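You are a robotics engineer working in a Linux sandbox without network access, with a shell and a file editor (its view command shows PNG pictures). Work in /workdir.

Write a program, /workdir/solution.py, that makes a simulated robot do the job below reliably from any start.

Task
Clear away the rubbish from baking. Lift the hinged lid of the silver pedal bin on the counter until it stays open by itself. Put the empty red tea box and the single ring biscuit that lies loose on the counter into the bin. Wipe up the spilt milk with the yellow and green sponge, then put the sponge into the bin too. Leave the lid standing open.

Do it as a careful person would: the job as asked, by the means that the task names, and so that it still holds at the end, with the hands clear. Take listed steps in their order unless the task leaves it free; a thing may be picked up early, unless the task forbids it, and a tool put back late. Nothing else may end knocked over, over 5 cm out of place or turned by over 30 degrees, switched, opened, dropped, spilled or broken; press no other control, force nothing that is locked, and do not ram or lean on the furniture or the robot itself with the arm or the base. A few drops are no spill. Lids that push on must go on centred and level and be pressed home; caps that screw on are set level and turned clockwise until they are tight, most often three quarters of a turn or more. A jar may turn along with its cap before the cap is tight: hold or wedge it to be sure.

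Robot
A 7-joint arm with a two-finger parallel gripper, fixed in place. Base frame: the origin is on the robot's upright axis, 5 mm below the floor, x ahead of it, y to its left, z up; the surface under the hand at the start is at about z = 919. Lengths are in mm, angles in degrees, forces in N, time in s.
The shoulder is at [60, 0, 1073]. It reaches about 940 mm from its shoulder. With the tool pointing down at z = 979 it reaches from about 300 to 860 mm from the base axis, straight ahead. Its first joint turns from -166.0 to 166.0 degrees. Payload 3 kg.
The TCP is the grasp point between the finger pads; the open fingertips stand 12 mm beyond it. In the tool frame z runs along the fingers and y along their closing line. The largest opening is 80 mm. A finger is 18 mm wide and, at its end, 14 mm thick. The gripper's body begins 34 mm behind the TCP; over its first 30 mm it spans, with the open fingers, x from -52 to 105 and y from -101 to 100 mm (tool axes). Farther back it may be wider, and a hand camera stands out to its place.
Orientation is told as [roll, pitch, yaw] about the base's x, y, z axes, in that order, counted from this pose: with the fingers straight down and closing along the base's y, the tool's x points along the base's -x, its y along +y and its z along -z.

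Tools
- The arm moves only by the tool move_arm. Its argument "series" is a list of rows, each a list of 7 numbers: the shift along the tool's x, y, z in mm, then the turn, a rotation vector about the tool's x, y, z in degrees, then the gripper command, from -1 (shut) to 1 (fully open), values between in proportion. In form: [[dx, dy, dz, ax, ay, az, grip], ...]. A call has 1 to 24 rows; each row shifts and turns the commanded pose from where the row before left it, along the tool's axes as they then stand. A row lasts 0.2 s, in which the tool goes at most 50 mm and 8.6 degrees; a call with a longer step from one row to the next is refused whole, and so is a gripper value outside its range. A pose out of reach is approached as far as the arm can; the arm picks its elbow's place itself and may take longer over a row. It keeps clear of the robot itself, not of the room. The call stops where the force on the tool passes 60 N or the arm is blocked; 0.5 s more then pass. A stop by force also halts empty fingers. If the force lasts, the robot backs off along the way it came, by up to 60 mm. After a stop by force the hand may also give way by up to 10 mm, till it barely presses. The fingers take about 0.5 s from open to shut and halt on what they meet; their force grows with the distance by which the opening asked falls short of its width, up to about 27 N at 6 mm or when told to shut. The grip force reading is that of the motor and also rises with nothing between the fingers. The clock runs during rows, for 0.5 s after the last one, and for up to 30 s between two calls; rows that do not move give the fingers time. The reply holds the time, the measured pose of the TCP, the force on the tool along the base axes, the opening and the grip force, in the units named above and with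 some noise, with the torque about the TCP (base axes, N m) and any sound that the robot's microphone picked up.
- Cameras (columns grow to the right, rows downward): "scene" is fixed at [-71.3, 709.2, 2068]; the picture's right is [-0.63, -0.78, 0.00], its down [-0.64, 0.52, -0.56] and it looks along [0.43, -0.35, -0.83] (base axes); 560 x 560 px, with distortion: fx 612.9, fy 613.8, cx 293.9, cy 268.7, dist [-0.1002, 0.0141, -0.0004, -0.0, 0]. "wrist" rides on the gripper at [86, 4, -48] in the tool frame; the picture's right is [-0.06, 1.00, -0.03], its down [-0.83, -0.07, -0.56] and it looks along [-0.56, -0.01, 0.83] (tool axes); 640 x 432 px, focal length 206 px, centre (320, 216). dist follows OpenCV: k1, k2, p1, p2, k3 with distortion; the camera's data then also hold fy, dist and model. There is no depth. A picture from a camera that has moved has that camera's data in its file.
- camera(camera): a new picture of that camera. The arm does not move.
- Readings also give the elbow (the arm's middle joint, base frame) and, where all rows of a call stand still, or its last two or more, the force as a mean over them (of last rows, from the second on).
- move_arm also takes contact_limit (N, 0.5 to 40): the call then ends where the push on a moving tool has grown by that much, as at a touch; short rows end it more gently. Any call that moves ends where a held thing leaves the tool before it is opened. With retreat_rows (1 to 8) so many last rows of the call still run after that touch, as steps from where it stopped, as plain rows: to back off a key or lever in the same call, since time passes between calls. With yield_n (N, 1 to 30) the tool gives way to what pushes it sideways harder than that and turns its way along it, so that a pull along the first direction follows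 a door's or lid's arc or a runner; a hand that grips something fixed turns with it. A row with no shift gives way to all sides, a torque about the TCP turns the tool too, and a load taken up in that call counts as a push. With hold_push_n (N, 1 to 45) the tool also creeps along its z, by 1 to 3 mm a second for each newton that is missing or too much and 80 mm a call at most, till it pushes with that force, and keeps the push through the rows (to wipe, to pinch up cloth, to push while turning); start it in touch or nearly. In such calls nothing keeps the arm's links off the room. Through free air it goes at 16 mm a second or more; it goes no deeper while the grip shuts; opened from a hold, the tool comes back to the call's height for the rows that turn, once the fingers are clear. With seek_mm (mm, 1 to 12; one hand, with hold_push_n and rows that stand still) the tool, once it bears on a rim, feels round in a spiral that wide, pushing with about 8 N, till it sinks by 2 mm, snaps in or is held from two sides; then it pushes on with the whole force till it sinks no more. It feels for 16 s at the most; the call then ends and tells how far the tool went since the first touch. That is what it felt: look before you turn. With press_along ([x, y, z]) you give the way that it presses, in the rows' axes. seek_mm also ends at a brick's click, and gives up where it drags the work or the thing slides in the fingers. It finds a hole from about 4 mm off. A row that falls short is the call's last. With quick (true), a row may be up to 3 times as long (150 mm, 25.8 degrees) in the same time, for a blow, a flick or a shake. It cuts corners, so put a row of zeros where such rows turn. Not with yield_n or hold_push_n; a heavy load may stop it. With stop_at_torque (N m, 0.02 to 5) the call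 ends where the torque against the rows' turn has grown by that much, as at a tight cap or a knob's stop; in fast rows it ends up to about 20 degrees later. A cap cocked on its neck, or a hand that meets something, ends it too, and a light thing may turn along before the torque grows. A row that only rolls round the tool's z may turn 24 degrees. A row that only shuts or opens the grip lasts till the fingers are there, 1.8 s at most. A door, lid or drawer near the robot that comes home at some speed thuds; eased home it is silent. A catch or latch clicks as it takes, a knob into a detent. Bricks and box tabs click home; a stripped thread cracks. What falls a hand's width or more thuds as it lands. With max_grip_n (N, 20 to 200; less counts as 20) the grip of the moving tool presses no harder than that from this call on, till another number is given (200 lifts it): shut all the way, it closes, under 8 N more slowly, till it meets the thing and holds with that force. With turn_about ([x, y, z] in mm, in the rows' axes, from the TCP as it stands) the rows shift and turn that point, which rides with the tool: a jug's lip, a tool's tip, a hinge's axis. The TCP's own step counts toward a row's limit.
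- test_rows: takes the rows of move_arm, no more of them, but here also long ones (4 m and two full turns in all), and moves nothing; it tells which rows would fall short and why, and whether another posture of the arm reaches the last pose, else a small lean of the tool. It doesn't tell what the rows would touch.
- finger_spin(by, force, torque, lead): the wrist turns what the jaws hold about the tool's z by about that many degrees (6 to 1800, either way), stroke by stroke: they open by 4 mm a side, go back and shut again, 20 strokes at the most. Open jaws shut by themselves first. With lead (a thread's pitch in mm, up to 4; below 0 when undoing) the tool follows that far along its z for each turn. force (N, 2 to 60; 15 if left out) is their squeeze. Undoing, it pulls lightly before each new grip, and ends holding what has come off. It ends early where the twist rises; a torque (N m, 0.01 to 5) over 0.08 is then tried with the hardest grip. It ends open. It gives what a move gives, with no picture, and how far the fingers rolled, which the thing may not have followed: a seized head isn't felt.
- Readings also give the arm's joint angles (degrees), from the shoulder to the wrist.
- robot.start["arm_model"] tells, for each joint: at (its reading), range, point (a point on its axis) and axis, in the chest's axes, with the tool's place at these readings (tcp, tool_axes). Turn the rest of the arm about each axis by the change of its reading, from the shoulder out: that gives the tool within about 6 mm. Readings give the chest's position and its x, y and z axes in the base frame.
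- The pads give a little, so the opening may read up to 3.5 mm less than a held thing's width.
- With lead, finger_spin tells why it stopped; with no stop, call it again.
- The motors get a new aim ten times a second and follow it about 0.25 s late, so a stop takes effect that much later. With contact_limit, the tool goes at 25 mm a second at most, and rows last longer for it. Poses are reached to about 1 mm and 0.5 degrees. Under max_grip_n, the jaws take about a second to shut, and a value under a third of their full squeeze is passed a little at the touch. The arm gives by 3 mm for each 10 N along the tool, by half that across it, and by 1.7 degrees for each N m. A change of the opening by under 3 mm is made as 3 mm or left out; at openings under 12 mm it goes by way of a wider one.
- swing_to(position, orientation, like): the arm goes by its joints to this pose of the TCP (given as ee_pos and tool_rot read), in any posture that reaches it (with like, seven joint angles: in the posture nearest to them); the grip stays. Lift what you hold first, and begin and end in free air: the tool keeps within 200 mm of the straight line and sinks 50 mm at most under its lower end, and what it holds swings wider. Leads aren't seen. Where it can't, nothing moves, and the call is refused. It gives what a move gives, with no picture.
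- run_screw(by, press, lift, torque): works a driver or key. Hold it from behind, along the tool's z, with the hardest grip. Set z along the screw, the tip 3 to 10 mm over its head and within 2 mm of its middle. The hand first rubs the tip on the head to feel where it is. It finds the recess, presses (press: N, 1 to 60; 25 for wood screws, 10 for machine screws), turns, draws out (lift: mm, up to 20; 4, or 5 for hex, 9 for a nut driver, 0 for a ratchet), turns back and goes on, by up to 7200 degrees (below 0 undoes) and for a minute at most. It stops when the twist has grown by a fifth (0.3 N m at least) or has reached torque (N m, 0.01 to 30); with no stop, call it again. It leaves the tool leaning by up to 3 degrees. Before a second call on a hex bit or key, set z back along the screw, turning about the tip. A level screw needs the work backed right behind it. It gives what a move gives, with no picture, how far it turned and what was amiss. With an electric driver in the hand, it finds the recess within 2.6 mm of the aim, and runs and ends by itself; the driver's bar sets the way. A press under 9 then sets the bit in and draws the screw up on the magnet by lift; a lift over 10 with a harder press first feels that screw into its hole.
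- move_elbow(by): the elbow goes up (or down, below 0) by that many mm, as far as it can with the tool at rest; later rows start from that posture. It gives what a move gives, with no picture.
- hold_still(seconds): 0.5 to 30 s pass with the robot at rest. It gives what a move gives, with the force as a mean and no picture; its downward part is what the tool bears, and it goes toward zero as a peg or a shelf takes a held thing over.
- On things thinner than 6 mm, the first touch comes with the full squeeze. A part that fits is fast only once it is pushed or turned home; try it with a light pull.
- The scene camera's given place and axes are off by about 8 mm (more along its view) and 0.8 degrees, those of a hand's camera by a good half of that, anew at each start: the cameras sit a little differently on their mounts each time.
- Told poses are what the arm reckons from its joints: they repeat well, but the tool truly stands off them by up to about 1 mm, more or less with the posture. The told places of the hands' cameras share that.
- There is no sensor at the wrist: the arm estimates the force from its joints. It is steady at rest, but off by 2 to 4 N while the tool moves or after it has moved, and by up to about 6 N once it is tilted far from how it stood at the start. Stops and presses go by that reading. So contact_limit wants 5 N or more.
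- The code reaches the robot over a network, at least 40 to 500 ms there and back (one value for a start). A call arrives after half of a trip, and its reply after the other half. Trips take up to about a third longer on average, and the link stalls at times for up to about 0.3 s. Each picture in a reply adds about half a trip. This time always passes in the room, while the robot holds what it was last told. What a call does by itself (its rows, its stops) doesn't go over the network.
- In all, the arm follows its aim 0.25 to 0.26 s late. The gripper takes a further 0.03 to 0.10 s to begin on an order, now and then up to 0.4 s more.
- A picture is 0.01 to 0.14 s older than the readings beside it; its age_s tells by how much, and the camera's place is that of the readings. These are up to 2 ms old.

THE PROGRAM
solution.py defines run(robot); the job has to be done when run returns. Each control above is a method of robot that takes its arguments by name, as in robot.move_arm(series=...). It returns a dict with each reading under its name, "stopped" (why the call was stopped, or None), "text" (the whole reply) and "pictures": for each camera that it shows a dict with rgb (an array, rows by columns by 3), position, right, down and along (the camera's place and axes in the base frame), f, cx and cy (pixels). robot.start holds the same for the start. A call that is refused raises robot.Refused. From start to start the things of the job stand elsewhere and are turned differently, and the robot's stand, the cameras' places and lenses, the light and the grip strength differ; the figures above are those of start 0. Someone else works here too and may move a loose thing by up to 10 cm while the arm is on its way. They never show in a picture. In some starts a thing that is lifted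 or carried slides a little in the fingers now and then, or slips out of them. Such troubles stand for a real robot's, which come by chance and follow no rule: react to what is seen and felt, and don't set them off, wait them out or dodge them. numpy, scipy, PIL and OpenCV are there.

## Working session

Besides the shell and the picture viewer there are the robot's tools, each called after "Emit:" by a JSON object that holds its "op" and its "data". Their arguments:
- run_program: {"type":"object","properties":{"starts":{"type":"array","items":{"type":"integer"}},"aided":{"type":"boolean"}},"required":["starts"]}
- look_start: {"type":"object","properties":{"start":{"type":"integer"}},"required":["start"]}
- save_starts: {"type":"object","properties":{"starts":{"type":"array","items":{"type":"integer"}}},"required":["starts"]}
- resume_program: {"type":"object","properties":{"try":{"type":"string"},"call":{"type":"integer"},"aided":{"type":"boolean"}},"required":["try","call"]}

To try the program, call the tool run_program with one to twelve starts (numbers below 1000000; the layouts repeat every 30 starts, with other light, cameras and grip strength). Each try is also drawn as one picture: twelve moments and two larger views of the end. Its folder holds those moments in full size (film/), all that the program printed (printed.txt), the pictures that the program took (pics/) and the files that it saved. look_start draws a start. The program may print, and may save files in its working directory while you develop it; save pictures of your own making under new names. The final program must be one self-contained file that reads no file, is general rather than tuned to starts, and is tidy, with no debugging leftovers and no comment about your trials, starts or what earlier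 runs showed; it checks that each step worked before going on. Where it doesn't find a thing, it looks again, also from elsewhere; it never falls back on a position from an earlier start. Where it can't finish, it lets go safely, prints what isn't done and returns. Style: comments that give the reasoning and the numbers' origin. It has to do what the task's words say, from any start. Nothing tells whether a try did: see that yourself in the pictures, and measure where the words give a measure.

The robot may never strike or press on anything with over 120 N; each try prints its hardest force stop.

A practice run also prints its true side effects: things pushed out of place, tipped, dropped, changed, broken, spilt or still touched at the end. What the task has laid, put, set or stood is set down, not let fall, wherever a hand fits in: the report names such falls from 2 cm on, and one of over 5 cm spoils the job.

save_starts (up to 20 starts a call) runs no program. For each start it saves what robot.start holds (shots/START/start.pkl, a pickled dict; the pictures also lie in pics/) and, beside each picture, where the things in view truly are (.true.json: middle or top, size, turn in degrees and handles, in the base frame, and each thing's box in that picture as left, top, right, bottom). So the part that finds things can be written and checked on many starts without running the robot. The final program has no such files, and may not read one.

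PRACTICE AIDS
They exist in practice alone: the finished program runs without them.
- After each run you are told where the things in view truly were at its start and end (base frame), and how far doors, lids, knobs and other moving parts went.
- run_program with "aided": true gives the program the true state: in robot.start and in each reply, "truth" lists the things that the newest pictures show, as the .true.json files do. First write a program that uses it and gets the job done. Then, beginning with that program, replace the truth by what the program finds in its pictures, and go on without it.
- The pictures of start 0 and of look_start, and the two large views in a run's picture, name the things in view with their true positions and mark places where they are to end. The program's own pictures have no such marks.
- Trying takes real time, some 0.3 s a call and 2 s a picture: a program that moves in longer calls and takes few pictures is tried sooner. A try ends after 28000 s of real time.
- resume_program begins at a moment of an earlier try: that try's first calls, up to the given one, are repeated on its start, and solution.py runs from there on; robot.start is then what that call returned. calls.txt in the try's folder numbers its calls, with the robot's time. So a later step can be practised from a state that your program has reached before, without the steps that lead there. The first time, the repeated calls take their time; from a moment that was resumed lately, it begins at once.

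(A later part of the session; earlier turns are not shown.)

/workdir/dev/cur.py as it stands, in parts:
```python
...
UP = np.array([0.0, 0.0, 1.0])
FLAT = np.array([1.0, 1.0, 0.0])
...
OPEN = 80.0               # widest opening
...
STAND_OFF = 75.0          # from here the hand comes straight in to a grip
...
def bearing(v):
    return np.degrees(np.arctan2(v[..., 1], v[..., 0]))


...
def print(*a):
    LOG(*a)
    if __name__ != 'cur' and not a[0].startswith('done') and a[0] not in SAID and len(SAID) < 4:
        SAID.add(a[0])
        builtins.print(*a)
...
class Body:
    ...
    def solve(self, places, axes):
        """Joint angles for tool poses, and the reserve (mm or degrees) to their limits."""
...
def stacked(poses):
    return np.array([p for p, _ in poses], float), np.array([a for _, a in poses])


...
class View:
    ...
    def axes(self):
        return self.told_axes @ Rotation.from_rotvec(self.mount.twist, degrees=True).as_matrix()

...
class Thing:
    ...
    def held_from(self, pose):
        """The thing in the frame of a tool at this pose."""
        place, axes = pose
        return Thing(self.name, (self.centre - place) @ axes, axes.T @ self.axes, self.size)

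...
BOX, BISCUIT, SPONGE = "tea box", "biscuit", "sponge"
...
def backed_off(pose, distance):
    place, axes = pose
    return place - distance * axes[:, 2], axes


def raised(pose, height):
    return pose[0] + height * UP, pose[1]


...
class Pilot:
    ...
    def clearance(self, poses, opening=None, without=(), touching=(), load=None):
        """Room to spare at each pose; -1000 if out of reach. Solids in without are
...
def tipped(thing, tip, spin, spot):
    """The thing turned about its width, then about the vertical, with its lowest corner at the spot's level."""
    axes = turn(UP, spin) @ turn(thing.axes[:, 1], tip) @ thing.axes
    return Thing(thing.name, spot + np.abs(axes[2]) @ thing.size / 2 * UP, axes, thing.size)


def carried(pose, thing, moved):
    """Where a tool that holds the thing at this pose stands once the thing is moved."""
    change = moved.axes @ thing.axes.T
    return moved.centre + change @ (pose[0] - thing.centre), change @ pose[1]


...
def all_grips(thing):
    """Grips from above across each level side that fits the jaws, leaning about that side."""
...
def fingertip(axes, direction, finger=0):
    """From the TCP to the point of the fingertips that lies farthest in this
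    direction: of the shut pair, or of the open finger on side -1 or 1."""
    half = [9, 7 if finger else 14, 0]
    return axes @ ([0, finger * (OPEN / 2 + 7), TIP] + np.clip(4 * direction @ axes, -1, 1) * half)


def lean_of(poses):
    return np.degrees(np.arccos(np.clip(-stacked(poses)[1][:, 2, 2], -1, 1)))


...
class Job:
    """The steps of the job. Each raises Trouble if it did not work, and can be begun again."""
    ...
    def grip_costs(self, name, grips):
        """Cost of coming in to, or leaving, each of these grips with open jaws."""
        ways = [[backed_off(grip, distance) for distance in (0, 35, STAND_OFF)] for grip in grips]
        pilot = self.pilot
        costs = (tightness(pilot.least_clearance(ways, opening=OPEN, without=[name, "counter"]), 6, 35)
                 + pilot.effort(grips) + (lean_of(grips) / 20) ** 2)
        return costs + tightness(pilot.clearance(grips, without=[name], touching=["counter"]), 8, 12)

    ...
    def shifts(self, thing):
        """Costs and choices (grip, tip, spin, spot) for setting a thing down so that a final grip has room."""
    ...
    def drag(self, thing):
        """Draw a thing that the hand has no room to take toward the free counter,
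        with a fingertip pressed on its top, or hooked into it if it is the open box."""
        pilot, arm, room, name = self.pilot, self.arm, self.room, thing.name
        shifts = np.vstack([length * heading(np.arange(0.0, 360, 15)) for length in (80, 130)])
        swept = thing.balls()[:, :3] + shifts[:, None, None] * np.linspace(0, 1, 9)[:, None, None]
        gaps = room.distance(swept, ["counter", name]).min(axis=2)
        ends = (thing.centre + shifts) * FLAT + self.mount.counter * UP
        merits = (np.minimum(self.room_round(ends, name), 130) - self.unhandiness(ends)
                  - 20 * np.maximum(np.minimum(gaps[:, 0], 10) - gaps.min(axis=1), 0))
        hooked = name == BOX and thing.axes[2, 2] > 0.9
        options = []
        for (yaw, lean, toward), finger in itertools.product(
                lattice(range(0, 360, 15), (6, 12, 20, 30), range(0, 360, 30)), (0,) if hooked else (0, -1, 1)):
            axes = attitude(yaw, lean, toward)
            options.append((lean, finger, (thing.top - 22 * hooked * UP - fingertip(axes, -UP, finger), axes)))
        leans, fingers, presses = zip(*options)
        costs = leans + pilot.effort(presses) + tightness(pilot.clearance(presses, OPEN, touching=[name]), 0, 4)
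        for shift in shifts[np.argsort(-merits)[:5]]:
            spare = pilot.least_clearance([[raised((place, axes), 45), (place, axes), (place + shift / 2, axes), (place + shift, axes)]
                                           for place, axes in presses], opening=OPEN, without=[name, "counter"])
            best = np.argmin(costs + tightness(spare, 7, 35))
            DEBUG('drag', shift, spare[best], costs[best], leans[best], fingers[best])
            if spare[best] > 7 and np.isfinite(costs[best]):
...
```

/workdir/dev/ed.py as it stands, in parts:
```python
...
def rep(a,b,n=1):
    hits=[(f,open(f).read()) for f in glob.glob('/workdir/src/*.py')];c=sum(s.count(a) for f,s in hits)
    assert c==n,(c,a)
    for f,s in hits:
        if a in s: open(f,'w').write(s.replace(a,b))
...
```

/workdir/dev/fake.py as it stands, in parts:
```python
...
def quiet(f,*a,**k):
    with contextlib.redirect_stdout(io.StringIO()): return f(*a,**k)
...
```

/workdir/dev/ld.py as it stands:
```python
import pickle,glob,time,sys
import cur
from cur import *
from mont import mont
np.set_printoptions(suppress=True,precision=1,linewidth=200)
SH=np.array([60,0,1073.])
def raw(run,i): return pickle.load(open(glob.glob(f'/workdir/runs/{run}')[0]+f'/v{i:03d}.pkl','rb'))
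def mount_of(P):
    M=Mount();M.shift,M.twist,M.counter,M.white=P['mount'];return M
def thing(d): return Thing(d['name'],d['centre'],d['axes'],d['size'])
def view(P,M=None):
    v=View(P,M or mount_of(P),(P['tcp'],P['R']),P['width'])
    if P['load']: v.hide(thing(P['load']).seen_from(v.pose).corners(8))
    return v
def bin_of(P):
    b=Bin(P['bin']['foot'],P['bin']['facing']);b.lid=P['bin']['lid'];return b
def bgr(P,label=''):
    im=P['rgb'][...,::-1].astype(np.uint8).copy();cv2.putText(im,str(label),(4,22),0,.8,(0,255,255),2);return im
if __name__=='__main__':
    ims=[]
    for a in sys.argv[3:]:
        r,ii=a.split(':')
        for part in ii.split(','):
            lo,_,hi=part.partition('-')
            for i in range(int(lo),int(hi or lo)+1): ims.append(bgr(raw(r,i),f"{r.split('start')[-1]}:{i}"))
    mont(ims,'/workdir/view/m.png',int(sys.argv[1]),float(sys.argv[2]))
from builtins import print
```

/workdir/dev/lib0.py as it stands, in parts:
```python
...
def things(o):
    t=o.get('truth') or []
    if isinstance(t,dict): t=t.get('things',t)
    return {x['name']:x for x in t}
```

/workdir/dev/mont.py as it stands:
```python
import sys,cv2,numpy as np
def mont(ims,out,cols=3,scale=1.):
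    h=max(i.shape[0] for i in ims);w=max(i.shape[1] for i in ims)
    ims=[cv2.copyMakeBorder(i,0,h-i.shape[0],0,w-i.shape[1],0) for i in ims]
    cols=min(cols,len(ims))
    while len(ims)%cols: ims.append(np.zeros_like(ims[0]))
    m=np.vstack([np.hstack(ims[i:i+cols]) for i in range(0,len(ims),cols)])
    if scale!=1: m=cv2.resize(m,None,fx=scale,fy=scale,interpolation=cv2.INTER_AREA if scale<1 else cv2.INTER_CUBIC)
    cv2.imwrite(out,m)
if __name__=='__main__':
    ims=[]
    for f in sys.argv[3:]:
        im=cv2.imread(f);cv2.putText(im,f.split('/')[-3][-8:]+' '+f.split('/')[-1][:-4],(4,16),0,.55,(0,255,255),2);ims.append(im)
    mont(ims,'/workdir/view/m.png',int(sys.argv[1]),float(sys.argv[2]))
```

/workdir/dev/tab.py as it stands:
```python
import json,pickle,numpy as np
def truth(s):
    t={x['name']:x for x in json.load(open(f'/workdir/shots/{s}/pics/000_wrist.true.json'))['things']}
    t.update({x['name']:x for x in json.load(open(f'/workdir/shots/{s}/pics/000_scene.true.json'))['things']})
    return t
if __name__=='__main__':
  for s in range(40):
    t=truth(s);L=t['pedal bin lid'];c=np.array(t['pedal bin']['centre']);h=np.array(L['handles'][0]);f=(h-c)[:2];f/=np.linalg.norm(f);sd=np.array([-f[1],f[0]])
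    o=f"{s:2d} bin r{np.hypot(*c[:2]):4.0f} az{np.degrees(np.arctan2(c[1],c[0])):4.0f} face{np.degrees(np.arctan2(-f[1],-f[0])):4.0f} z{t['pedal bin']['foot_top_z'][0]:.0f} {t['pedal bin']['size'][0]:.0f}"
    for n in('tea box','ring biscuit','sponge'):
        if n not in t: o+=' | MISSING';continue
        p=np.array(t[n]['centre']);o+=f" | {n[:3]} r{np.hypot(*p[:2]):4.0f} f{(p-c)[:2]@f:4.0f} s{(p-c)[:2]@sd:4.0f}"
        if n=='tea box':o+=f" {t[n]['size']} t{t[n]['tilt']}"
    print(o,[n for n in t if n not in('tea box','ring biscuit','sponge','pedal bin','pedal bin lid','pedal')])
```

```bash
cd /workdir && cat src/30_view.py src/40_bin.py; cat dev/t22.py dev/fake.py
```

```text
# ------------------------------------------------------------ the hand camera

class Mount:
    """How far the hand camera truly sits from its told place, and the counter's height.

    The counter's grain must fall on the same spots in all views; the shift,
    turn and height that make it so are found by least squares.
    """

    def __init__(self):
        self.shift, self.twist = np.zeros(3), np.zeros(3)
        self.counter = NOMINAL_COUNTER
        self.white = np.ones(3, np.float32)

    def balance(self, views):
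        """Take the colour cast from the palest things in sight that are not burnt out."""
        colours = np.vstack([view.rgb[view.open > 0][::7] for view in views])
        colours = colours[colours.max(axis=1) < 250]
        palest = np.median(colours[colours.min(axis=1) >= np.percentile(colours.min(axis=1), 97)], axis=0)
        self.white = palest / palest.mean()

    def calibrate(self, views, centre, half):
        for reach in (30, 10):   # mm by which views may disagree before and after a first fit
            pairs = self._matches(views, Plan(centre, half, 2.5), int(reach / 2.5))
            if sum(len(pixels) for _, _, pixels, _ in pairs) < 60:
                raise Trouble("too little of the counter's grain is seen to measure its height")

            def misfit(x):
                self.shift, self.twist, self.counter = x[:3], x[3:6], x[6]
                # As seen from 500 mm: a plane nearer the cameras is not to fit better for that alone.
                apart = np.concatenate([(a.onto(at_a, x[6]) - b.onto(at_b, x[6]))[:, :2].ravel()
                                        * 1000 / (a.place[2] + b.place[2] - 2 * x[6]) for a, b, at_a, at_b in pairs])
                # Far misses count less. The told place is good to about 4 mm and
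                # half a degree, the counter's nominal height to about 10 mm.
                return np.concatenate([apart / (1 + (apart / 0.7) ** 2) ** 0.3,
                                       x[:3] / 4, x[3:6] / 0.5, [(x[6] - NOMINAL_COUNTER) / 10]])
            misfit(least_squares(misfit, [*self.shift, *self.twist, self.counter],
                                 x_scale=[4, 4, 4, 0.5, 0.5, 0.5, 4]).x)

    def _matches(self, views, plan, reach, half=12):
        maps = [view.grain(plan) for view in views]
        rim = half + reach
        whole = [ndimage.minimum_filter(seen, 2 * rim + 1, mode="constant") for _, seen in maps]
        pairs = []
        for i, j in itertools.combinations(range(len(views)), 2):
            found = []
            for row, col in np.argwhere((whole[i] & whole[j])[::16, ::16]) * 16:
                patch = maps[i][0][row - half:row + half + 1, col - half:col + half + 1]
                window = maps[j][0][row - rim:row + rim + 1, col - rim:col + rim + 1]
                likeness = cv2.matchTemplate(window, patch, cv2.TM_CCOEFF_NORMED)
                _, best, _, (u, v) = cv2.minMaxLoc(likeness)
                if best < 0.55 or not (0 < u < 2 * reach and 0 < v < 2 * reach):
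                    continue
                fine = peak_offset(likeness[v, u - 1:u + 2]), peak_offset(likeness[v - 1:v + 2, u])
                # An edge matches all along itself; grain matches in one place.
                likeness[max(v - 3, 0):v + 4, max(u - 3, 0):u + 4] = 0
                if likeness.max() < 0.75 * best:
                    found.append([col, row, col + u - reach + fine[0], row + v - reach + fine[1]])
            if len(found) >= 5:
                found = np.array(found)
                pairs.append((views[i], views[j], views[i].project(plan.place(found[:, :2], self.counter)),
                              views[j].project(plan.place(found[:, 2:], self.counter))))
        return pairs


def peak_offset(three):
    """Top of the parabola through three samples, from the middle one."""
    return 0.5 * (three[0] - three[2]) / min(three[0] - 2 * three[1] + three[2], -1e-6)


def blur(image, sigma):
    return cv2.GaussianBlur(np.asarray(image, np.float32), (0, 0), sigma)


def sample(image, pixels):
    """Values of an image at (column, row) places in an array of any shape; 0 outside."""
    flat = np.asarray(pixels, np.float32).reshape(-1, 2)
    table = np.resize(flat, (len(flat) // 256 + 1, 256, 2))
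    values = cv2.remap(image, table, None, cv2.INTER_LINEAR)
    return values.reshape(-1, *image.shape[2:])[:len(flat)].reshape(*np.shape(pixels)[:-1], *image.shape[2:])


class Plan:
    """A square grid seen from above: columns run along x, rows along y."""

    def __init__(self, centre, half, cell):
        self.cell = cell
        self.corner = np.asarray(centre, float)[:2] - half
        self.size = int(2 * half / cell) + 1

    def place(self, cells, z):
        xy = self.corner + np.asarray(cells, float) * self.cell
        return np.concatenate([xy, np.full(xy.shape[:-1] + (1,), z)], axis=-1)

    def cells(self, places):
        return (np.asarray(places)[..., :2] - self.corner) / self.cell

    def places(self, z):
        return self.place(np.dstack(np.meshgrid(range(self.size), range(self.size))), z)


class View:
    """One picture of the hand camera, with the hand itself masked out."""

    def __init__(self, picture, mount, pose, opening):
        self.rgb = picture["rgb"].astype(np.float32)
        self.mount, self.pose = mount, pose
        self.told_place = np.array(picture["position"], float)
        told_axes = np.array([picture["right"], picture["down"], picture["along"]], float).T
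        self.told_axes = Rotation.from_matrix(told_axes).as_matrix()
        self.focal, self.middle = picture["f"], np.array([picture["cx"], picture["cy"]])
        self.open = np.ones(self.rgb.shape[:2], np.float32)
        self._cache = {}
        place, axes = pose
        self.hide(place + lattice([-30, 25], [-105, 105], [-33]) @ axes.T)
        self.open[int(self.project(place + axes @ [-30, 0, -33])[1]):] = 0
        for side in (-1, 1):
            finger = np.vstack([lattice([-12, 12], [-3, 17], [TIP + 3]), lattice([-14, 14], [-3, 31], [-45])])
            self.hide(place + (finger + [0, opening / 2, 0]) * [1, side, 1] @ axes.T)

    @property
    def place(self):
        return self.told_place + self.told_axes @ self.mount.shift

    @property
    def axes(self):
        return self.told_axes @ Rotation.from_rotvec(self.mount.twist, degrees=True).as_matrix()

    def project(self, places):
        seen = (places - self.place) @ self.axes
        return self.middle + self.focal * seen[..., :2] / np.maximum(seen[..., 2:], 1.0)

    def rays(self, pixels):
        xy = (np.asarray(pixels, float) - self.middle) / self.focal
        return np.concatenate([xy, np.ones(xy.shape[:-1] + (1,))], axis=-1) @ self.axes.T

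    def onto(self, pixels, z):
        """Where the rays through these pixels meet the level plane at z."""
        rays, place = self.rays(pixels), self.place
        return place + rays * (z - place[2]) / np.minimum(rays[..., 2:], -1e-3)

    def outline(self, places):
        """Mask of the pixels that the convex body with these corners covers."""
        mask = np.zeros(self.open.shape, np.uint8)
        ahead = (places - self.place) @ self.axes[:, 2] > 5
        if ahead.sum() >= 3:
            cv2.fillConvexPoly(mask, cv2.convexHull(self.project(places[ahead]).round().astype(np.int32)), 1)
        return mask > 0

    def hide(self, places):
        self.open[self.outline(places)] = 0

    def without(self, *bodies):
        """A copy of the view in which these convex bodies are masked out."""
        view = copy.copy(self)
        view.open = self.open.copy()
        for corners in bodies:
            view.hide(corners)
        return view

    def through(self, window):
        """A copy of the view that shows only what lies behind this window."""
        view = copy.copy(self)
        view.open = self.open * self.outline(window)
        return view

    def colours(self, pixels):
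        return sample(self.rgb, pixels) / self.mount.white

    def tint(self, rule):
        """The picture rated from 0 to 1 by a colour rule."""
        if rule not in self._cache:
            self._cache[rule] = rule(blur(self.rgb, 0.7) / self.mount.white)
        return self._cache[rule]

    def from_above(self, plan, height=0.0):
        """The picture laid on a level plane, and where it shows that plane well."""
        places = plan.places(self.mount.counter + height)
        pixels = self.project(places)
        # Flatter than about 27 degrees, a pixel smears over too long a strip.
        steep = flat_distance(places, self.place) < 2 * (self.place[2] - places[..., 2])
        return self.colours(pixels), (sample(self.open, pixels) > 0.99) & steep

    def grain(self, plan):
        """The counter's fine pattern from above, free of lighting and of strong edges."""
        rgb, seen = self.from_above(plan)
        shade = np.log(rgb.mean(axis=2) + 10)
        fine = blur(shade, 0.8) - blur(shade, 3)
        return fine / np.sqrt(blur(fine ** 2, 3) + 1e-4), seen

    def slopes(self, sigma):
        """Change of log colour along columns and along rows, per blur width."""
        if sigma not in self._cache:
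            soft = np.log(blur(self.rgb, sigma) + 15)
            self._cache[sigma] = [cv2.Sobel(soft, -1, dx, 1 - dx) * (sigma + 0.7) / 8 for dx in (1, 0)]
        return self._cache[sigma]

    def edges(self, places, directions, sigma, hues=None):
        """For points on a model's edges: how clearly (0 to 1) the picture has an edge
        running that way there, and whether the point is in sight. Where hues (weights
        of red, green and blue) are not zero, that hue must lie to the edge's left."""
        pixels = self.project(places)
        run = unit(self.project(places + directions) - pixels).astype(np.float32)
        dx, dy = (sample(slope, pixels) for slope in self.slopes(sigma))
        across = dx * run[..., 1:] - dy * run[..., :1]
        along = dx * run[..., :1] + dy * run[..., 1:]
        strength = np.linalg.norm(across, axis=-1) - 2 * np.linalg.norm(along, axis=-1)
        if hues is not None:
            strength = np.where(hues.any(axis=-1), dot(across, hues) - 2 * np.abs(dot(along, hues)), strength)
        strength = np.maximum(strength, 0)
        seen = sample(self.open, pixels)
        return seen * strength / (strength + 0.15), seen


def climb(score, start, steps, rounds):
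    """Search uphill from start; score takes rows of parameters. Steps halve each round."""
    best, steps = np.array(start, float), np.array(steps, float)
    eye = np.eye(len(best))
    ways = [sign * row for row in eye for sign in (-2, -1, 1, 2)]
    ways += [a * eye[i] + b * eye[j] for i, j in itertools.combinations(range(len(best)), 2)
             for a in (-1, 1) for b in (-1, 1)]
    ways = np.array([0 * best] + ways)
    for _ in range(rounds):
        for _ in range(8):
            values = score(best + ways * steps)
            choice = int(np.argmax(values))
            best = best + ways[choice] * steps
            if choice == 0:
                break
        steps = steps / 2
    return best, values[choice]


# --------------------------------------------------------- finding bin and bowl

class Bin:
    """The pedal bin: foot is the middle of its base, back points from tab to hinge."""

    def __init__(self, foot, facing, lid=0.0):
        self.foot, self.facing, self.lid = foot, facing, lid
        self.back = heading(facing)
        self.pose = foot, turn(UP, facing)
        self.hinge = foot + HINGE[0] * self.back + HINGE[1] * UP

    def along_lid(self, degrees):
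        """Direction from the hinge to the tab with the lid open so far."""
        angle = np.radians(np.asarray(degrees, float))[..., None]
        return -self.back * np.cos(angle) + UP * np.sin(angle)

    def corners(self):
        ring = (BIN_RADIUS + 6) * heading(np.arange(0.0, 360, 15))
        return self.foot + np.vstack([ring + h * UP for h in np.linspace(0, LID_TOP - 10, 6)])

    def _local(self, points):
        return np.moveaxis((points - self.foot) @ turn(UP, self.facing), -1, 0)

    def distance(self, points):
        """Distance from the hollow body and the pedal."""
        back, side, up = self._local(points)
        wall = box_distance([(BIN_RADIUS - BIN_INSIDE) / 2, BIN_RIM],
                            np.hypot(back, side) - (BIN_RADIUS + BIN_INSIDE) / 2, up)
        inner, outer, half, top = PEDAL
        return np.minimum(wall, box_distance([(outer - inner) / 2, half, top], back + (outer + inner) / 2, side, up))

    def lid_distance(self, points):
        """Distance from the lid, taken as a thick disc, and from its tab."""
        back, side, up = self._local(points - self.hinge + self.foot)
        cos, sin, _ = heading(self.lid)
        out, over = up * sin - back * cos - HINGE[0], up * cos + back * sin
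        thick = (LID_TOP - HINGE[1]) / 2
        inner, outer, half, _ = TAB
        return np.minimum(box_distance([BIN_RADIUS, thick], np.hypot(out, side), over - thick),
                          box_distance([(outer - inner) / 2, half, 4], out - (outer + inner) / 2, side, over))


def ring_edges(view, centres, radius, sigma, side=0):
    """Edge clearness round level circles; side 1 keeps the near part, -1 the far part."""
    out = heading(np.arange(0.0, 360, 7.5))
    places = centres[:, None] + np.reshape(radius, (-1, 1, 1)) * out
    clear, seen = view.edges(places, np.cross(UP, out), sigma)
    keep = side * dot(view.place - places, out) >= 0
    return clear * keep, seen * keep


def plate_edges(view, feet, facings, plate, sigma):
    """Edge clearness along the front and both ends of the tab or the pedal."""
    inner, outer, half, top = plate
    front, across = -heading(facings)[:, None], heading(facings + 90)[:, None]
    spots = np.vstack([lattice([outer], np.linspace(9 - half, half - 9, 8), [0], [1]),
                       lattice(np.linspace(inner, outer - 7, 6), [-half, half], [1], [0])]).T[:, :, None]
    return view.edges(feet[:, None] + top * UP + spots[0] * front + spots[1] * across,
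                      spots[2] * front + spots[3] * across, sigma)


def mean_clearness(parts, at_least):
    """Mean over the edge points in sight; fewer than at_least count as missing edges."""
    clear = sum(c.sum(axis=1) for c, _ in parts)
    return clear / np.maximum(sum(s.sum(axis=1) for _, s in parts), at_least)


def bin_score(views, rows, sigma, shut):
    """How well the pictures show a bin at rows of (x, y): its rings and its flanks."""
    feet = np.c_[rows[:, :2], np.full(len(rows), views[0].mount.counter)]
    # (radius, height, side): the lower edge of the dark ring, the top of the
    # dark base, and either the lid's edge or the mouth.
    rings = [(BIN_RADIUS, BIN_RIM - 10, 1), (BIN_WALL, 22, 1)]
    if shut:
        rings += [(BIN_RADIUS, BIN_RIM + 2, 1), (BIN_RADIUS, BIN_RIM + 9, -1)]
    else:
        rings += [(BIN_INSIDE, BIN_RIM - 1, 0), (BIN_RADIUS, BIN_RIM - 2, -1)]
    parts = []
    for view in views:
        parts += [ring_edges(view, feet + height * UP, radius, sigma, side) for radius, height, side in rings]
        to_camera = (view.place - feet) * FLAT
        graze = np.degrees(np.arccos(np.minimum(BIN_WALL / np.linalg.norm(to_camera, axis=1), 1)))
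        for side in (-1, 1):
            flank = feet + BIN_WALL * heading(bearing(to_camera) + side * graze)
            parts.append(view.edges(flank[:, None] + np.linspace(30, 320, 12)[:, None] * UP, UP, sigma))
    return mean_clearness(parts, 40 * len(views))


def best_fit(score, rows, steps, tries=4):
    """Try all rows on blurred edges, then climb from the best few on sharp ones."""
    values = score(rows, 2.5)
    fits = []
    for _ in range(tries):
        guess = rows[np.argmax(values)]
        values[flat_distance(rows, guess) < 8 * steps[0]] = 0
        fits.append(climb(lambda near: score(near, 1.0), guess, steps, 4))
    return max(fits, key=lambda fit: fit[1])


def find_bin(views, spots, last=None):
    """The bin, sought at these (x, y), or None. Its lid stands as it last did, at first shut."""
    shut = last is None or last.lid == 0
    xy, clearness = best_fit(lambda rows, sigma: bin_score(views, rows, sigma, shut), spots, [5, 5])
    foot = np.array([*xy, views[0].mount.counter])
    # Tab and pedal tell which way it faces; from behind they would not be in reach.
    facings = bearing(foot) + np.arange(-90, 90, 0.5) if shut else last.facing + np.arange(-25, 25, 0.5)
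    feet = np.tile(foot, (len(facings), 1))
    values = mean_clearness([plate_edges(view, feet, facings, plate, 1.0) for view in views
                             for plate in ((TAB, PEDAL) if shut else (PEDAL,))], 10 * len(views))
    DEBUG('bin', xy, clearness, values.max())
    if clearness < (0.2 if last is None else 0.3):
        return None
    return Bin(foot, facings[np.argmax(ndimage.gaussian_filter1d(values, 1.5))], 0.0 if shut else last.lid)


def find_lid(view, bin_):
    """The lid's angle. It rests only shut or nearly upright; then the mouth is dark."""
    mouth = bin_.foot + 0.8 * BIN_INSIDE * heading(np.arange(0.0, 360, 20)) + BIN_RIM * UP
    shade = view.rgb.mean(axis=2)
    inside = shade[view.through(mouth).open > 0]
    if len(inside) < 500:
        raise Trouble("the top of the bin is not in sight")
    DEBUG('mouth', np.median(inside), np.median(shade))
    if np.median(inside) > 0.5 * np.median(shade):
        return 0.0
    angles = np.arange(65.0, 100)
    along, across = bin_.along_lid(angles)[:, None], np.cross(UP, bin_.back)
    cos, sin, _ = heading(np.arange(-160.0, 161, 5)).T[:, :, None]
    places = bin_.hinge + HINGE[0] * along + BIN_RADIUS * (cos * along + sin * across)
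    values = mean_clearness([view.edges(places, cos * across - sin * along, 1.5)], 25)
    DEBUG('lid', angles[np.argmax(values)], values.max(), values[::5])
    return angles[np.argmax(values)] if values.max() > 0.3 else max(bin_.lid, LID_STAYS)


def find_bowl(views, spots):
    """Middle and radius of the glass bowl's rim, the one thing in the way that
    has no colour of its own; None if no such ring is seen. It is about 255 mm
    wide and 100 mm high, with a lip 15 mm broad."""
    counter = views[0].mount.counter

    def score(rows, sigma):
        centres = np.c_[rows[:, :2], counter + 0.78 * rows[:, 2]]
        return mean_clearness([ring_edges(view, centres, rows[:, 2] - inward, sigma)
                               for view in views for inward in (0, 15)], 50 * len(views))
    best, clearness = best_fit(lambda rows, sigma: score(rows, 0.7 * sigma),
                               np.c_[spots, np.full(len(spots), 128)], [5, 5, 3])
    DEBUG('bowl', best, clearness)
    return best if clearness > 0.15 else None


from fake import *
seen=set()
for r in sorted((x.split('/')[-1] for p in sys.argv[1:] for x in glob.glob('/workdir/runs/'+p)),reverse=True):
    n=int(r.split('start')[1])
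    if n in seen: continue
    seen.add(n);J,P=quiet(job_at,r,13);t=time.time();print(r,J.room.things[BOX].centre.round(),end='');p=J.plan_grip(J.room.things[BOX])
    if p is None: print('NONE')
print(time.time()-t)
from ld import *
from tab import truth
class FakeRobot:
    def __init__(s,n): s.start=pickle.load(open(f'/workdir/shots/{n}/start.pkl','rb'))
def job_of(n):
    J=Job(FakeRobot(n));T=truth(n);t=T['pedal bin'];J.mount.counter=z0=t['foot_top_z'][0]
    L=T['pedal bin lid'];J.room.bin=Bin(np.array([*t['centre'][:2],z0]),float(bearing(np.array(L['pivot'])-L['handles'][0])))
    b=T['tea box'];J.room.things[BOX]=Thing(BOX,np.array(b['centre']),turn(UP,b['yaw']),np.array(b['size']))
    b=T['ring biscuit'];J.room.things[BISCUIT]=Thing(BISCUIT,np.array([*b['centre'][:2],z0+8.]),np.eye(3),np.array([48,48,16.]))
    b=T['sponge'];J.room.things[SPONGE]=Thing(SPONGE,np.array([*b['centre'][:2],z0+16.]),np.eye(3),np.array([90,60,32.]))
    return J
def job_at(run,i):
    n=int(run.split('start')[1]);J=Job(FakeRobot(n%30));P=raw(run,i);m=J.mount;m.shift,m.twist,m.counter,m.white=P['mount']
    J.room.bin=bin_of(P);J.room.things={k:thing(v) for k,v in P['things'].items()}
    V=[J.past_bin(view(raw(run,k),m)) for k in range(1,11)];J.views=V
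    J.room.counter=Counter(V,J.shoulder+350*heading(15.),J.room.things.values())
    for l in open(glob.glob(f'/workdir/runs/{run}')[0]+'/log.txt'):
        if l.startswith("  # bowl"): J.room.bowl=np.array(eval(l[l.index('['):l.index(']')+1]))
    J.milk=find_milk([J.of_counter(v) for v in V],J.room,J.shoulder)
    a=J.arm;a.place,a.axes=a.pose=P['tcp'],P['R'];a.width=P['width'];J.pilot.load=P['load'] and thing(P['load']);J.sizes={k:v.size for k,v in J.room.things.items()}
    cur.TRUTH.update(P['truth'])
    return J,P
import io,contextlib
def quiet(f,*a,**k):
    with contextlib.redirect_stdout(io.StringIO()): return f(*a,**k)
BALLS=['elbow']+[f'limb{i}' for i in range(10)]+['palm']*18+['palm2']*28+['flange']*4+['plug','backbox','stalk','camera']
def limits(J,pose,without=()):
    q,r=J.pilot.body.solve(*stacked([pose]));c,rad=J.pilot.body.balls(q);o=[q[0].round().tolist(),round(r[0])]
    names=['counter','bin','lid','bowl',*J.room.things]
    for s in names:
        if s in without: continue
        d=J.room.distance(c[0],[x for x in names if x!=s])-rad
        if d.min()<40: o.append(f'{s}:{BALLS[d.argmin()]}:{d.min():.0f}')
    return o
```

```bash
cd /workdir; ls runs | tr '\n' ' '
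```

```text
003_start0 004_start0 005_start0 006_start0 007_start0 008_start0 009_start0 010_start0 010_start1 010_start10 010_start11 010_start2 010_start3 010_start4 010_start5 010_start6 010_start7 010_start8 010_start9 011_start0 012_start0 013_start0 014_start0 015_start0 016_start0 017_start0 018_start0 019_start0 020_start0 021_start0 022_start0 024_start1 024_start2 024_start3 024_start4 024_start5 024_start6 025_start1 025_start10 025_start5 025_start7 025_start8 025_start9 026_start10 027_start10 028_start10 029_start1 029_start10 029_start5 029_start7 029_start8 029_start9 030_start16 030_start25 030_start29 030_start7 031_start10 031_start11 031_start12 031_start16 031_start25 032_start13 032_start14 032_start15 032_start17 032_start18 032_start19 033_start14 
```

```bash
cd /workdir/dev && cat > t25.py <<'EOF'
from fake import *
J,P=quiet(job_at,sys.argv[1],13)
th=J.room.things[BOX]
print(th.centre.round(), bearing(th.axes[:,0]), {k:v.centre.round() for k,v in J.room.things.items()}, J.room.bin.foot.round(), J.room.bowl)
S=J.shifts(th)
foot=th.centre*FLAT+J.mount.counter*UP
for cost,(grip,tip,spin,spot) in S[:14]:
    shares=np.linspace(0,1,15); line=np.linspace(foot,spot,15)
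    print(round(cost), lean_of([grip]).round(), tip, spin, spot.round())
    for feet in (line, spot + (line - spot) * (1 - shares[:, None]) ** 2):
        way=[raised(carried(grip,th,tipped(th,s*tip,s*spin,at)),28) for s,at in zip(shares,feet)]
        print('    ', J.pilot.clearance(way,without=[BOX],touching=['counter'],load=th.held_from(grip)).round().astype(int).tolist())
print(len(S), set((c[1],tuple(c[3].round())) for _,c in S))
EOF
python3 t25.py 031_start16
```

```text
[ 677. -644.  945.] 13.999999999999998 {'tea box': array([ 677., -644.,  945.]), 'sponge': array([ 408., -581.,  923.]), 'biscuit': array([ 550., -451.,  913.])} [701. -71. 906.] [ 805.5 -389.   129.9]
0 set()
```

```bash
cd /workdir/dev && cat > t26.py <<'EOF'
from fake import *
J,P=quiet(job_at,sys.argv[1],13)
th=J.room.things[BOX]
print(th.centre, th.size, th.upright, P['truth']['tea box'])
g=all_grips(th); c=J.grip_costs(BOX,g)
for a,b in zip(g,c):
    ways=[backed_off(a,d) for d in (0,35,STAND_OFF)]
    print(lean_of([a]).round(), a[0].round(), b, J.pilot.clearance(ways,opening=OPEN,without=[BOX,'counter']).round(), J.pilot.clearance([a],without=[BOX],touching=['counter']).round(), J.pilot.body.solve(*stacked([a]))[1].round())
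EOF
python3 t26.py 031_start16; grep -n "plan\|ERR tea" ../runs/031_start16/log.txt | head
```

```text
[ 677.3 -643.6  945.5] [142.6  67.2  79. ] 2 {'name': 'tea box', 'centre': [674.0, -639.0, 945.0], 'size': [144.0, 68.0, 80.0], 'yaw': -168.0, 'tilt': 0, 'foot_top_z': [905.0, 986.0]}
[0.] [ 732. -630.  954.] inf [-1000. -1000. -1000.] [-1000.] [-124.]
[0.] [ 687. -641.  954.] inf [-1000. -1000. -1000.] [-1000.] [-100.]
[15.] [ 735. -629.  955.] inf [-1000. -1000. -1000.] [-1000.] [-158.]
[30.] [ 735. -629.  954.] inf [-1000. -1000. -1000.] [-1000.] [-190.]
[37.] [ 735. -629.  953.] inf [-1000. -1000. -1000.] [-1000.] [-205.]
[45.] [ 735. -629.  950.] inf [-1000. -1000. -1000.] [-1000.] [-221.]
[60.] [ 735. -629.  945.] inf [-1000. -1000. -1000.] [-1000.] [-248.]
[0.] [ 623. -657.  954.] inf [-1000. -1000. -1000.] [-1000.] [-69.]
[0.] [ 668. -646.  954.] inf [-1000. -1000. -1000.] [-1000.] [-90.]
[15.] [ 620. -658.  955.] inf [-1000. -1000. -1000.] [-1000.] [-44.]
[30.] [ 620. -658.  954.] inf [-1000. -1000. -1000.] [-1000.] [-25.]
[37.] [ 620. -658.  953.] inf [-1000. -1000. -1000.] [-1000.] [-18.]
[45.] [ 620. -658.  950.] inf [-1000. -1000. -1000.] [-1000.] [-11.]
[60.] [ 620. -658.  945.] inf [-1000.    46.    50.] [-1000.] [-5.]
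[0.] [ 732. -630.  954.] inf [-1000. -1000. -1000.] [-1000.] [-124.]
[0.] [ 687. -641.  954.] inf [-1000. -1000. -1000.] [-1000.] [-100.]
[15.] [ 735. -629.  955.] inf [-1000. -1000. -1000.] [-1000.] [-158.]
[30.] [ 735. -629.  954.] inf [-1000. -1000. -1000.] [-1000.] [-190.]
[37.] [ 735. -629.  953.] inf [-1000. -1000. -1000.] [-1000.] [-205.]
[45.] [ 735. -629.  950.] inf [-1000. -1000. -1000.] [-1000.] [-221.]
[60.] [ 735. -629.  945.] inf [-1000. -1000. -1000.] [-1000.] [-248.]
[0.] [ 623. -657.  954.] inf [-1000. -1000. -1000.] [-1000.] [-69.]
[0.] [ 668. -646.  954.] inf [-1000. -1000. -1000.] [-1000.] [-90.]
[15.] [ 620. -658.  955.] inf [-1000. -1000. -1000.] [-1000.] [-44.]
[30.] [ 620. -658.  954.] inf [-1000. -1000. -1000.] [-1000.] [-25.]
[37.] [ 620. -658.  953.] inf [-1000. -1000. -1000.] [-1000.] [-18.]
[45.] [ 620. -658.  950.] inf [-1000. -1000. -1000.] [-1000.] [-11.]
[60.] [ 620. -658.  945.] inf [-1000.    46.    50.] [-1000.] [-5.]
9:  # ERR tea box [1.0, -3.28, 3.17] [-3.12, -1.59, -0.05] 2 0
22:  # ERR tea box [3.34, -4.61, 0.48] [-1.38, -0.76, -1.03] 2 0
44:  # ERR tea box [1.26, -1.43, 0.56] [-1.38, -0.76, -0.87] 2 0
45:  # plan -179.7 [60.0, 30.0] [449.91, -449.58, 1036.62]
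48:  # ERR tea box [-1.24, -1.93, 0.4] [-1.52, -0.83, -1.18] 2 0
50:  # ERR tea box [0.26, -1.93, 0.6] [-0.52, -0.36, -0.79] 2 0
57:  # ERR tea box [0.61, -0.03, 1.3] [0.62, 0.18, -0.16] 0 90
60:  # ERR tea box [1.11, -1.03, 0.73] [-0.52, -0.36, -0.31] 0 90
62:  # ERR tea box [0.93, -1.04, 0.95] [-0.09, -0.16, -0.24] 0 90
75:  # ERR tea box [-0.97, 0.96, 1.02] [0.05, -0.09, -0.63] 0 90
```

```bash
cd /workdir/dev && cat >> fake.py <<'EOF'
def dry(J):
    """Arm that only goes where it is told."""
    a=J.arm
    def follow(goals,step=40,**o):
        a.place,a.axes=a.pose=goals[-1]; return True
    a.follow=follow
    def jaws(o): a.opening=a.width=o
    a.jaws=jaws; a.raise_elbow=lambda h:None
EOF
cat > t27.py <<'EOF'
from fake import *
J,P=quiet(job_at,sys.argv[1],13);dry(J)
t=time.time();J.drag(J.room.things[BOX]);print(time.time()-t, J.arm.place, J.arm.axes.round(2))
EOF
python3 t27.py 031_start16; python3 ld.py 2 1 031_start16:13-14
```

```text
  # drag [-112.58, 65.0, 0.0] -1000.0 inf 6.0 0
  # drag [-56.57, 56.57, 0.0] -1000.0 inf 6.0 0
  # drag [-69.28, 40.0, 0.0] -1000.0 inf 6.0 0
  # drag [-77.27, 20.71, 0.0] -1000.0 inf 6.0 0
  # drag [-40.0, 69.28, 0.0] -1000.0 inf 6.0 0Traceback (most recent call last):
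  File "/workdir/dev/t27.py", line 3, in <module>
    t=time.time();J.drag(J.room.things[BOX]);print(time.time()-t, J.arm.place, J.arm.axes.round(2))
                  ~~~~~~^^^^^^^^^^^^^^^^^^^^
  File "/workdir/dev/cur.py", line 1768, in drag
    raise Trouble("there is no room for the hand to take it")
cur.Trouble: there is no room for the hand to take it
```

View /workdir/view/m.png

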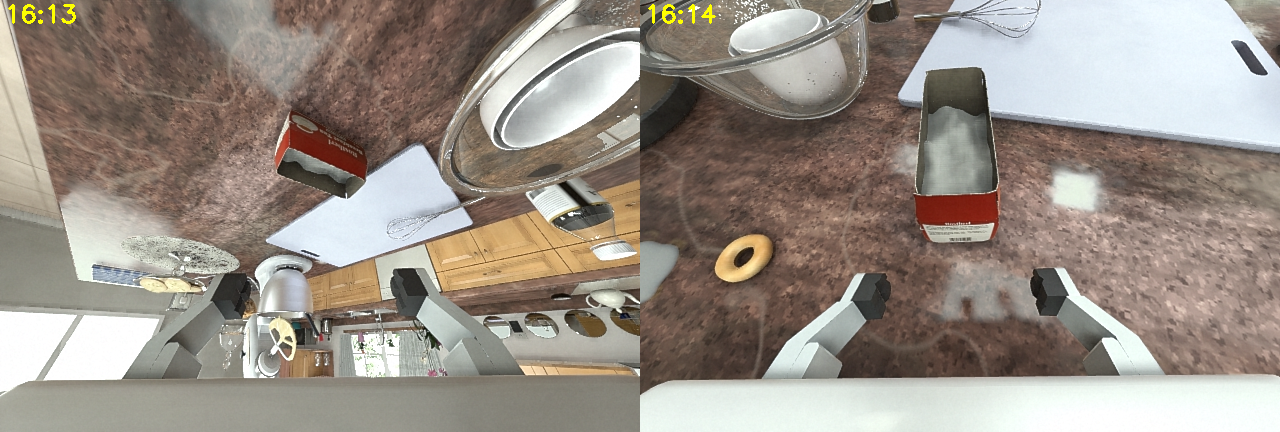

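```bash
cd /workdir/dev && cat ed.py && python3 - <<'EOF'
from ed import *
rep('''        hooked = name == BOX and thing.axes[2, 2] > 0.9
        options = []
''','''        point, hooked = thing.top, name == BOX and thing.axes[2, 2] > 0.9
        if hooked:
            # Drawn by one end the box swings round; drawn by the middle of a side it would topple.
            end = np.sign(thing.axes[:, 0] @ shifts[np.argmax(merits)]) * thing.axes[:, 0]
            point = point + (thing.size[0] / 2 - 40) * end - 22 * UP
        options = []
''')
rep('''(6, 12, 20, 30), range(0, 360, 30))''','''(6, 12, 20, 30, 45, 55), range(0, 360, 30))''')
rep('''(thing.top - 22 * hooked * UP - fingertip(axes, -UP, finger), axes)''','''(point - fingertip(axes, -UP, finger), axes)''')
EOF
cd .. && cat > build.sh <<'EOF'
#!/bin/sh
cd /workdir; cat src/*.py > solution.py; cp solution.py dev/cur.py; python3 -c "import solution"
python3 dev/names.py
for x in "$@"; do cat dev/exp/$x.py >> solution.py; done
EOF
mkdir -p dev/exp; ./build.sh; cd dev; python3 t27.py 031_start16
```

```text
import glob
def rep(a,b,n=1):
    hits=[(f,open(f).read()) for f in glob.glob('/workdir/src/*.py')];c=sum(s.count(a) for f,s in hits)
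    assert c==n,(c,a)
    for f,s in hits:
        if a in s: open(f,'w').write(s.replace(a,b))
def between(a,z,b):
    hits=[(f,open(f).read()) for f in glob.glob('/workdir/src/*.py')];assert sum(s.count(a) for f,s in hits)==1,a
    for f,s in hits:
        if a in s:
            i=s.index(a);j=s.index(z,i+len(a)) if z else len(s);open(f,'w').write(s[:i]+b+s[j:])
  # drag [-112.58, 65.0, 0.0] 52.17 32.93 30.0 0
  # pressed [0.0, 0.0, 0.0] [0.0, 0.0, 0.0]
  # dragged [-112.58, 65.0, 0.0] [0.0, 0.0, 0.0]
0.22560691833496094 [ 531.9 -591.3 1028.6] [[-0.6  0.7  0.2]
 [ 0.6  0.7 -0.4]
 [-0.5 -0.1 -0.9]]
```

```bash
cd /workdir && cat > dev/exp/drag1.py <<'EOF'


_plan = Job.plan_grip
_DONE = set()
def plan_grip(self, thing):
    if thing.name not in _DONE and thing.name in (BOX, SPONGE):
        _DONE.add(thing.name)
        return None
    return _plan(self, thing)
Job.plan_grip = plan_grip
EOF
./build.sh drag1
```

```text
(no output)
```

Emit:
{"op": "run_program", "data": {"starts": [16], "aided": true}}

```text
start 16: the program ran to its end; ended at 438 s after 161 calls; force stops 0; side effects: none; picture: runs/034_start16/film.png
truly, at the start (base frame, mm): pedal bin lid middle [700.0, -70.0, 1268.0], turned to -0.0 degrees (shut 0.0, open 94.0); ring biscuit middle [550.0, -449.0, 911.0], turned 86.0 degrees; pedal bin middle [701.0, -70.0, 1078.0], turned -93.0 degrees; tea box middle [674.0, -639.0, 945.0], turned -168.0 degrees; sponge middle [408.0, -580.0, 922.0]; pedal middle [551.0, -62.0, 944.0], turned to -0.0 degrees (shut 0.0, open 6.0)
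truly, at the end (base frame, mm): pedal bin lid middle [840.0, -78.0, 1380.0], turned to 90.3 degrees (shut 0.0, open 94.0); pedal bin middle [701.0, -70.0, 1078.0], turned -93.0 degrees; tea box middle [702.0, -68.0, 1001.0], turned 149.0 degrees; sponge middle [712.0, -66.0, 1101.0]
truly, parts that move: pedal bin lid turns from 0 (shut) to 94 (open) degrees: -0 at the start, -0 to 90.3 on the way, 90.3 at the end; pedal turns from 0 (shut) to 6 (open) degrees: -0 at the start, -0 to -0 on the way, -0 at the end
```

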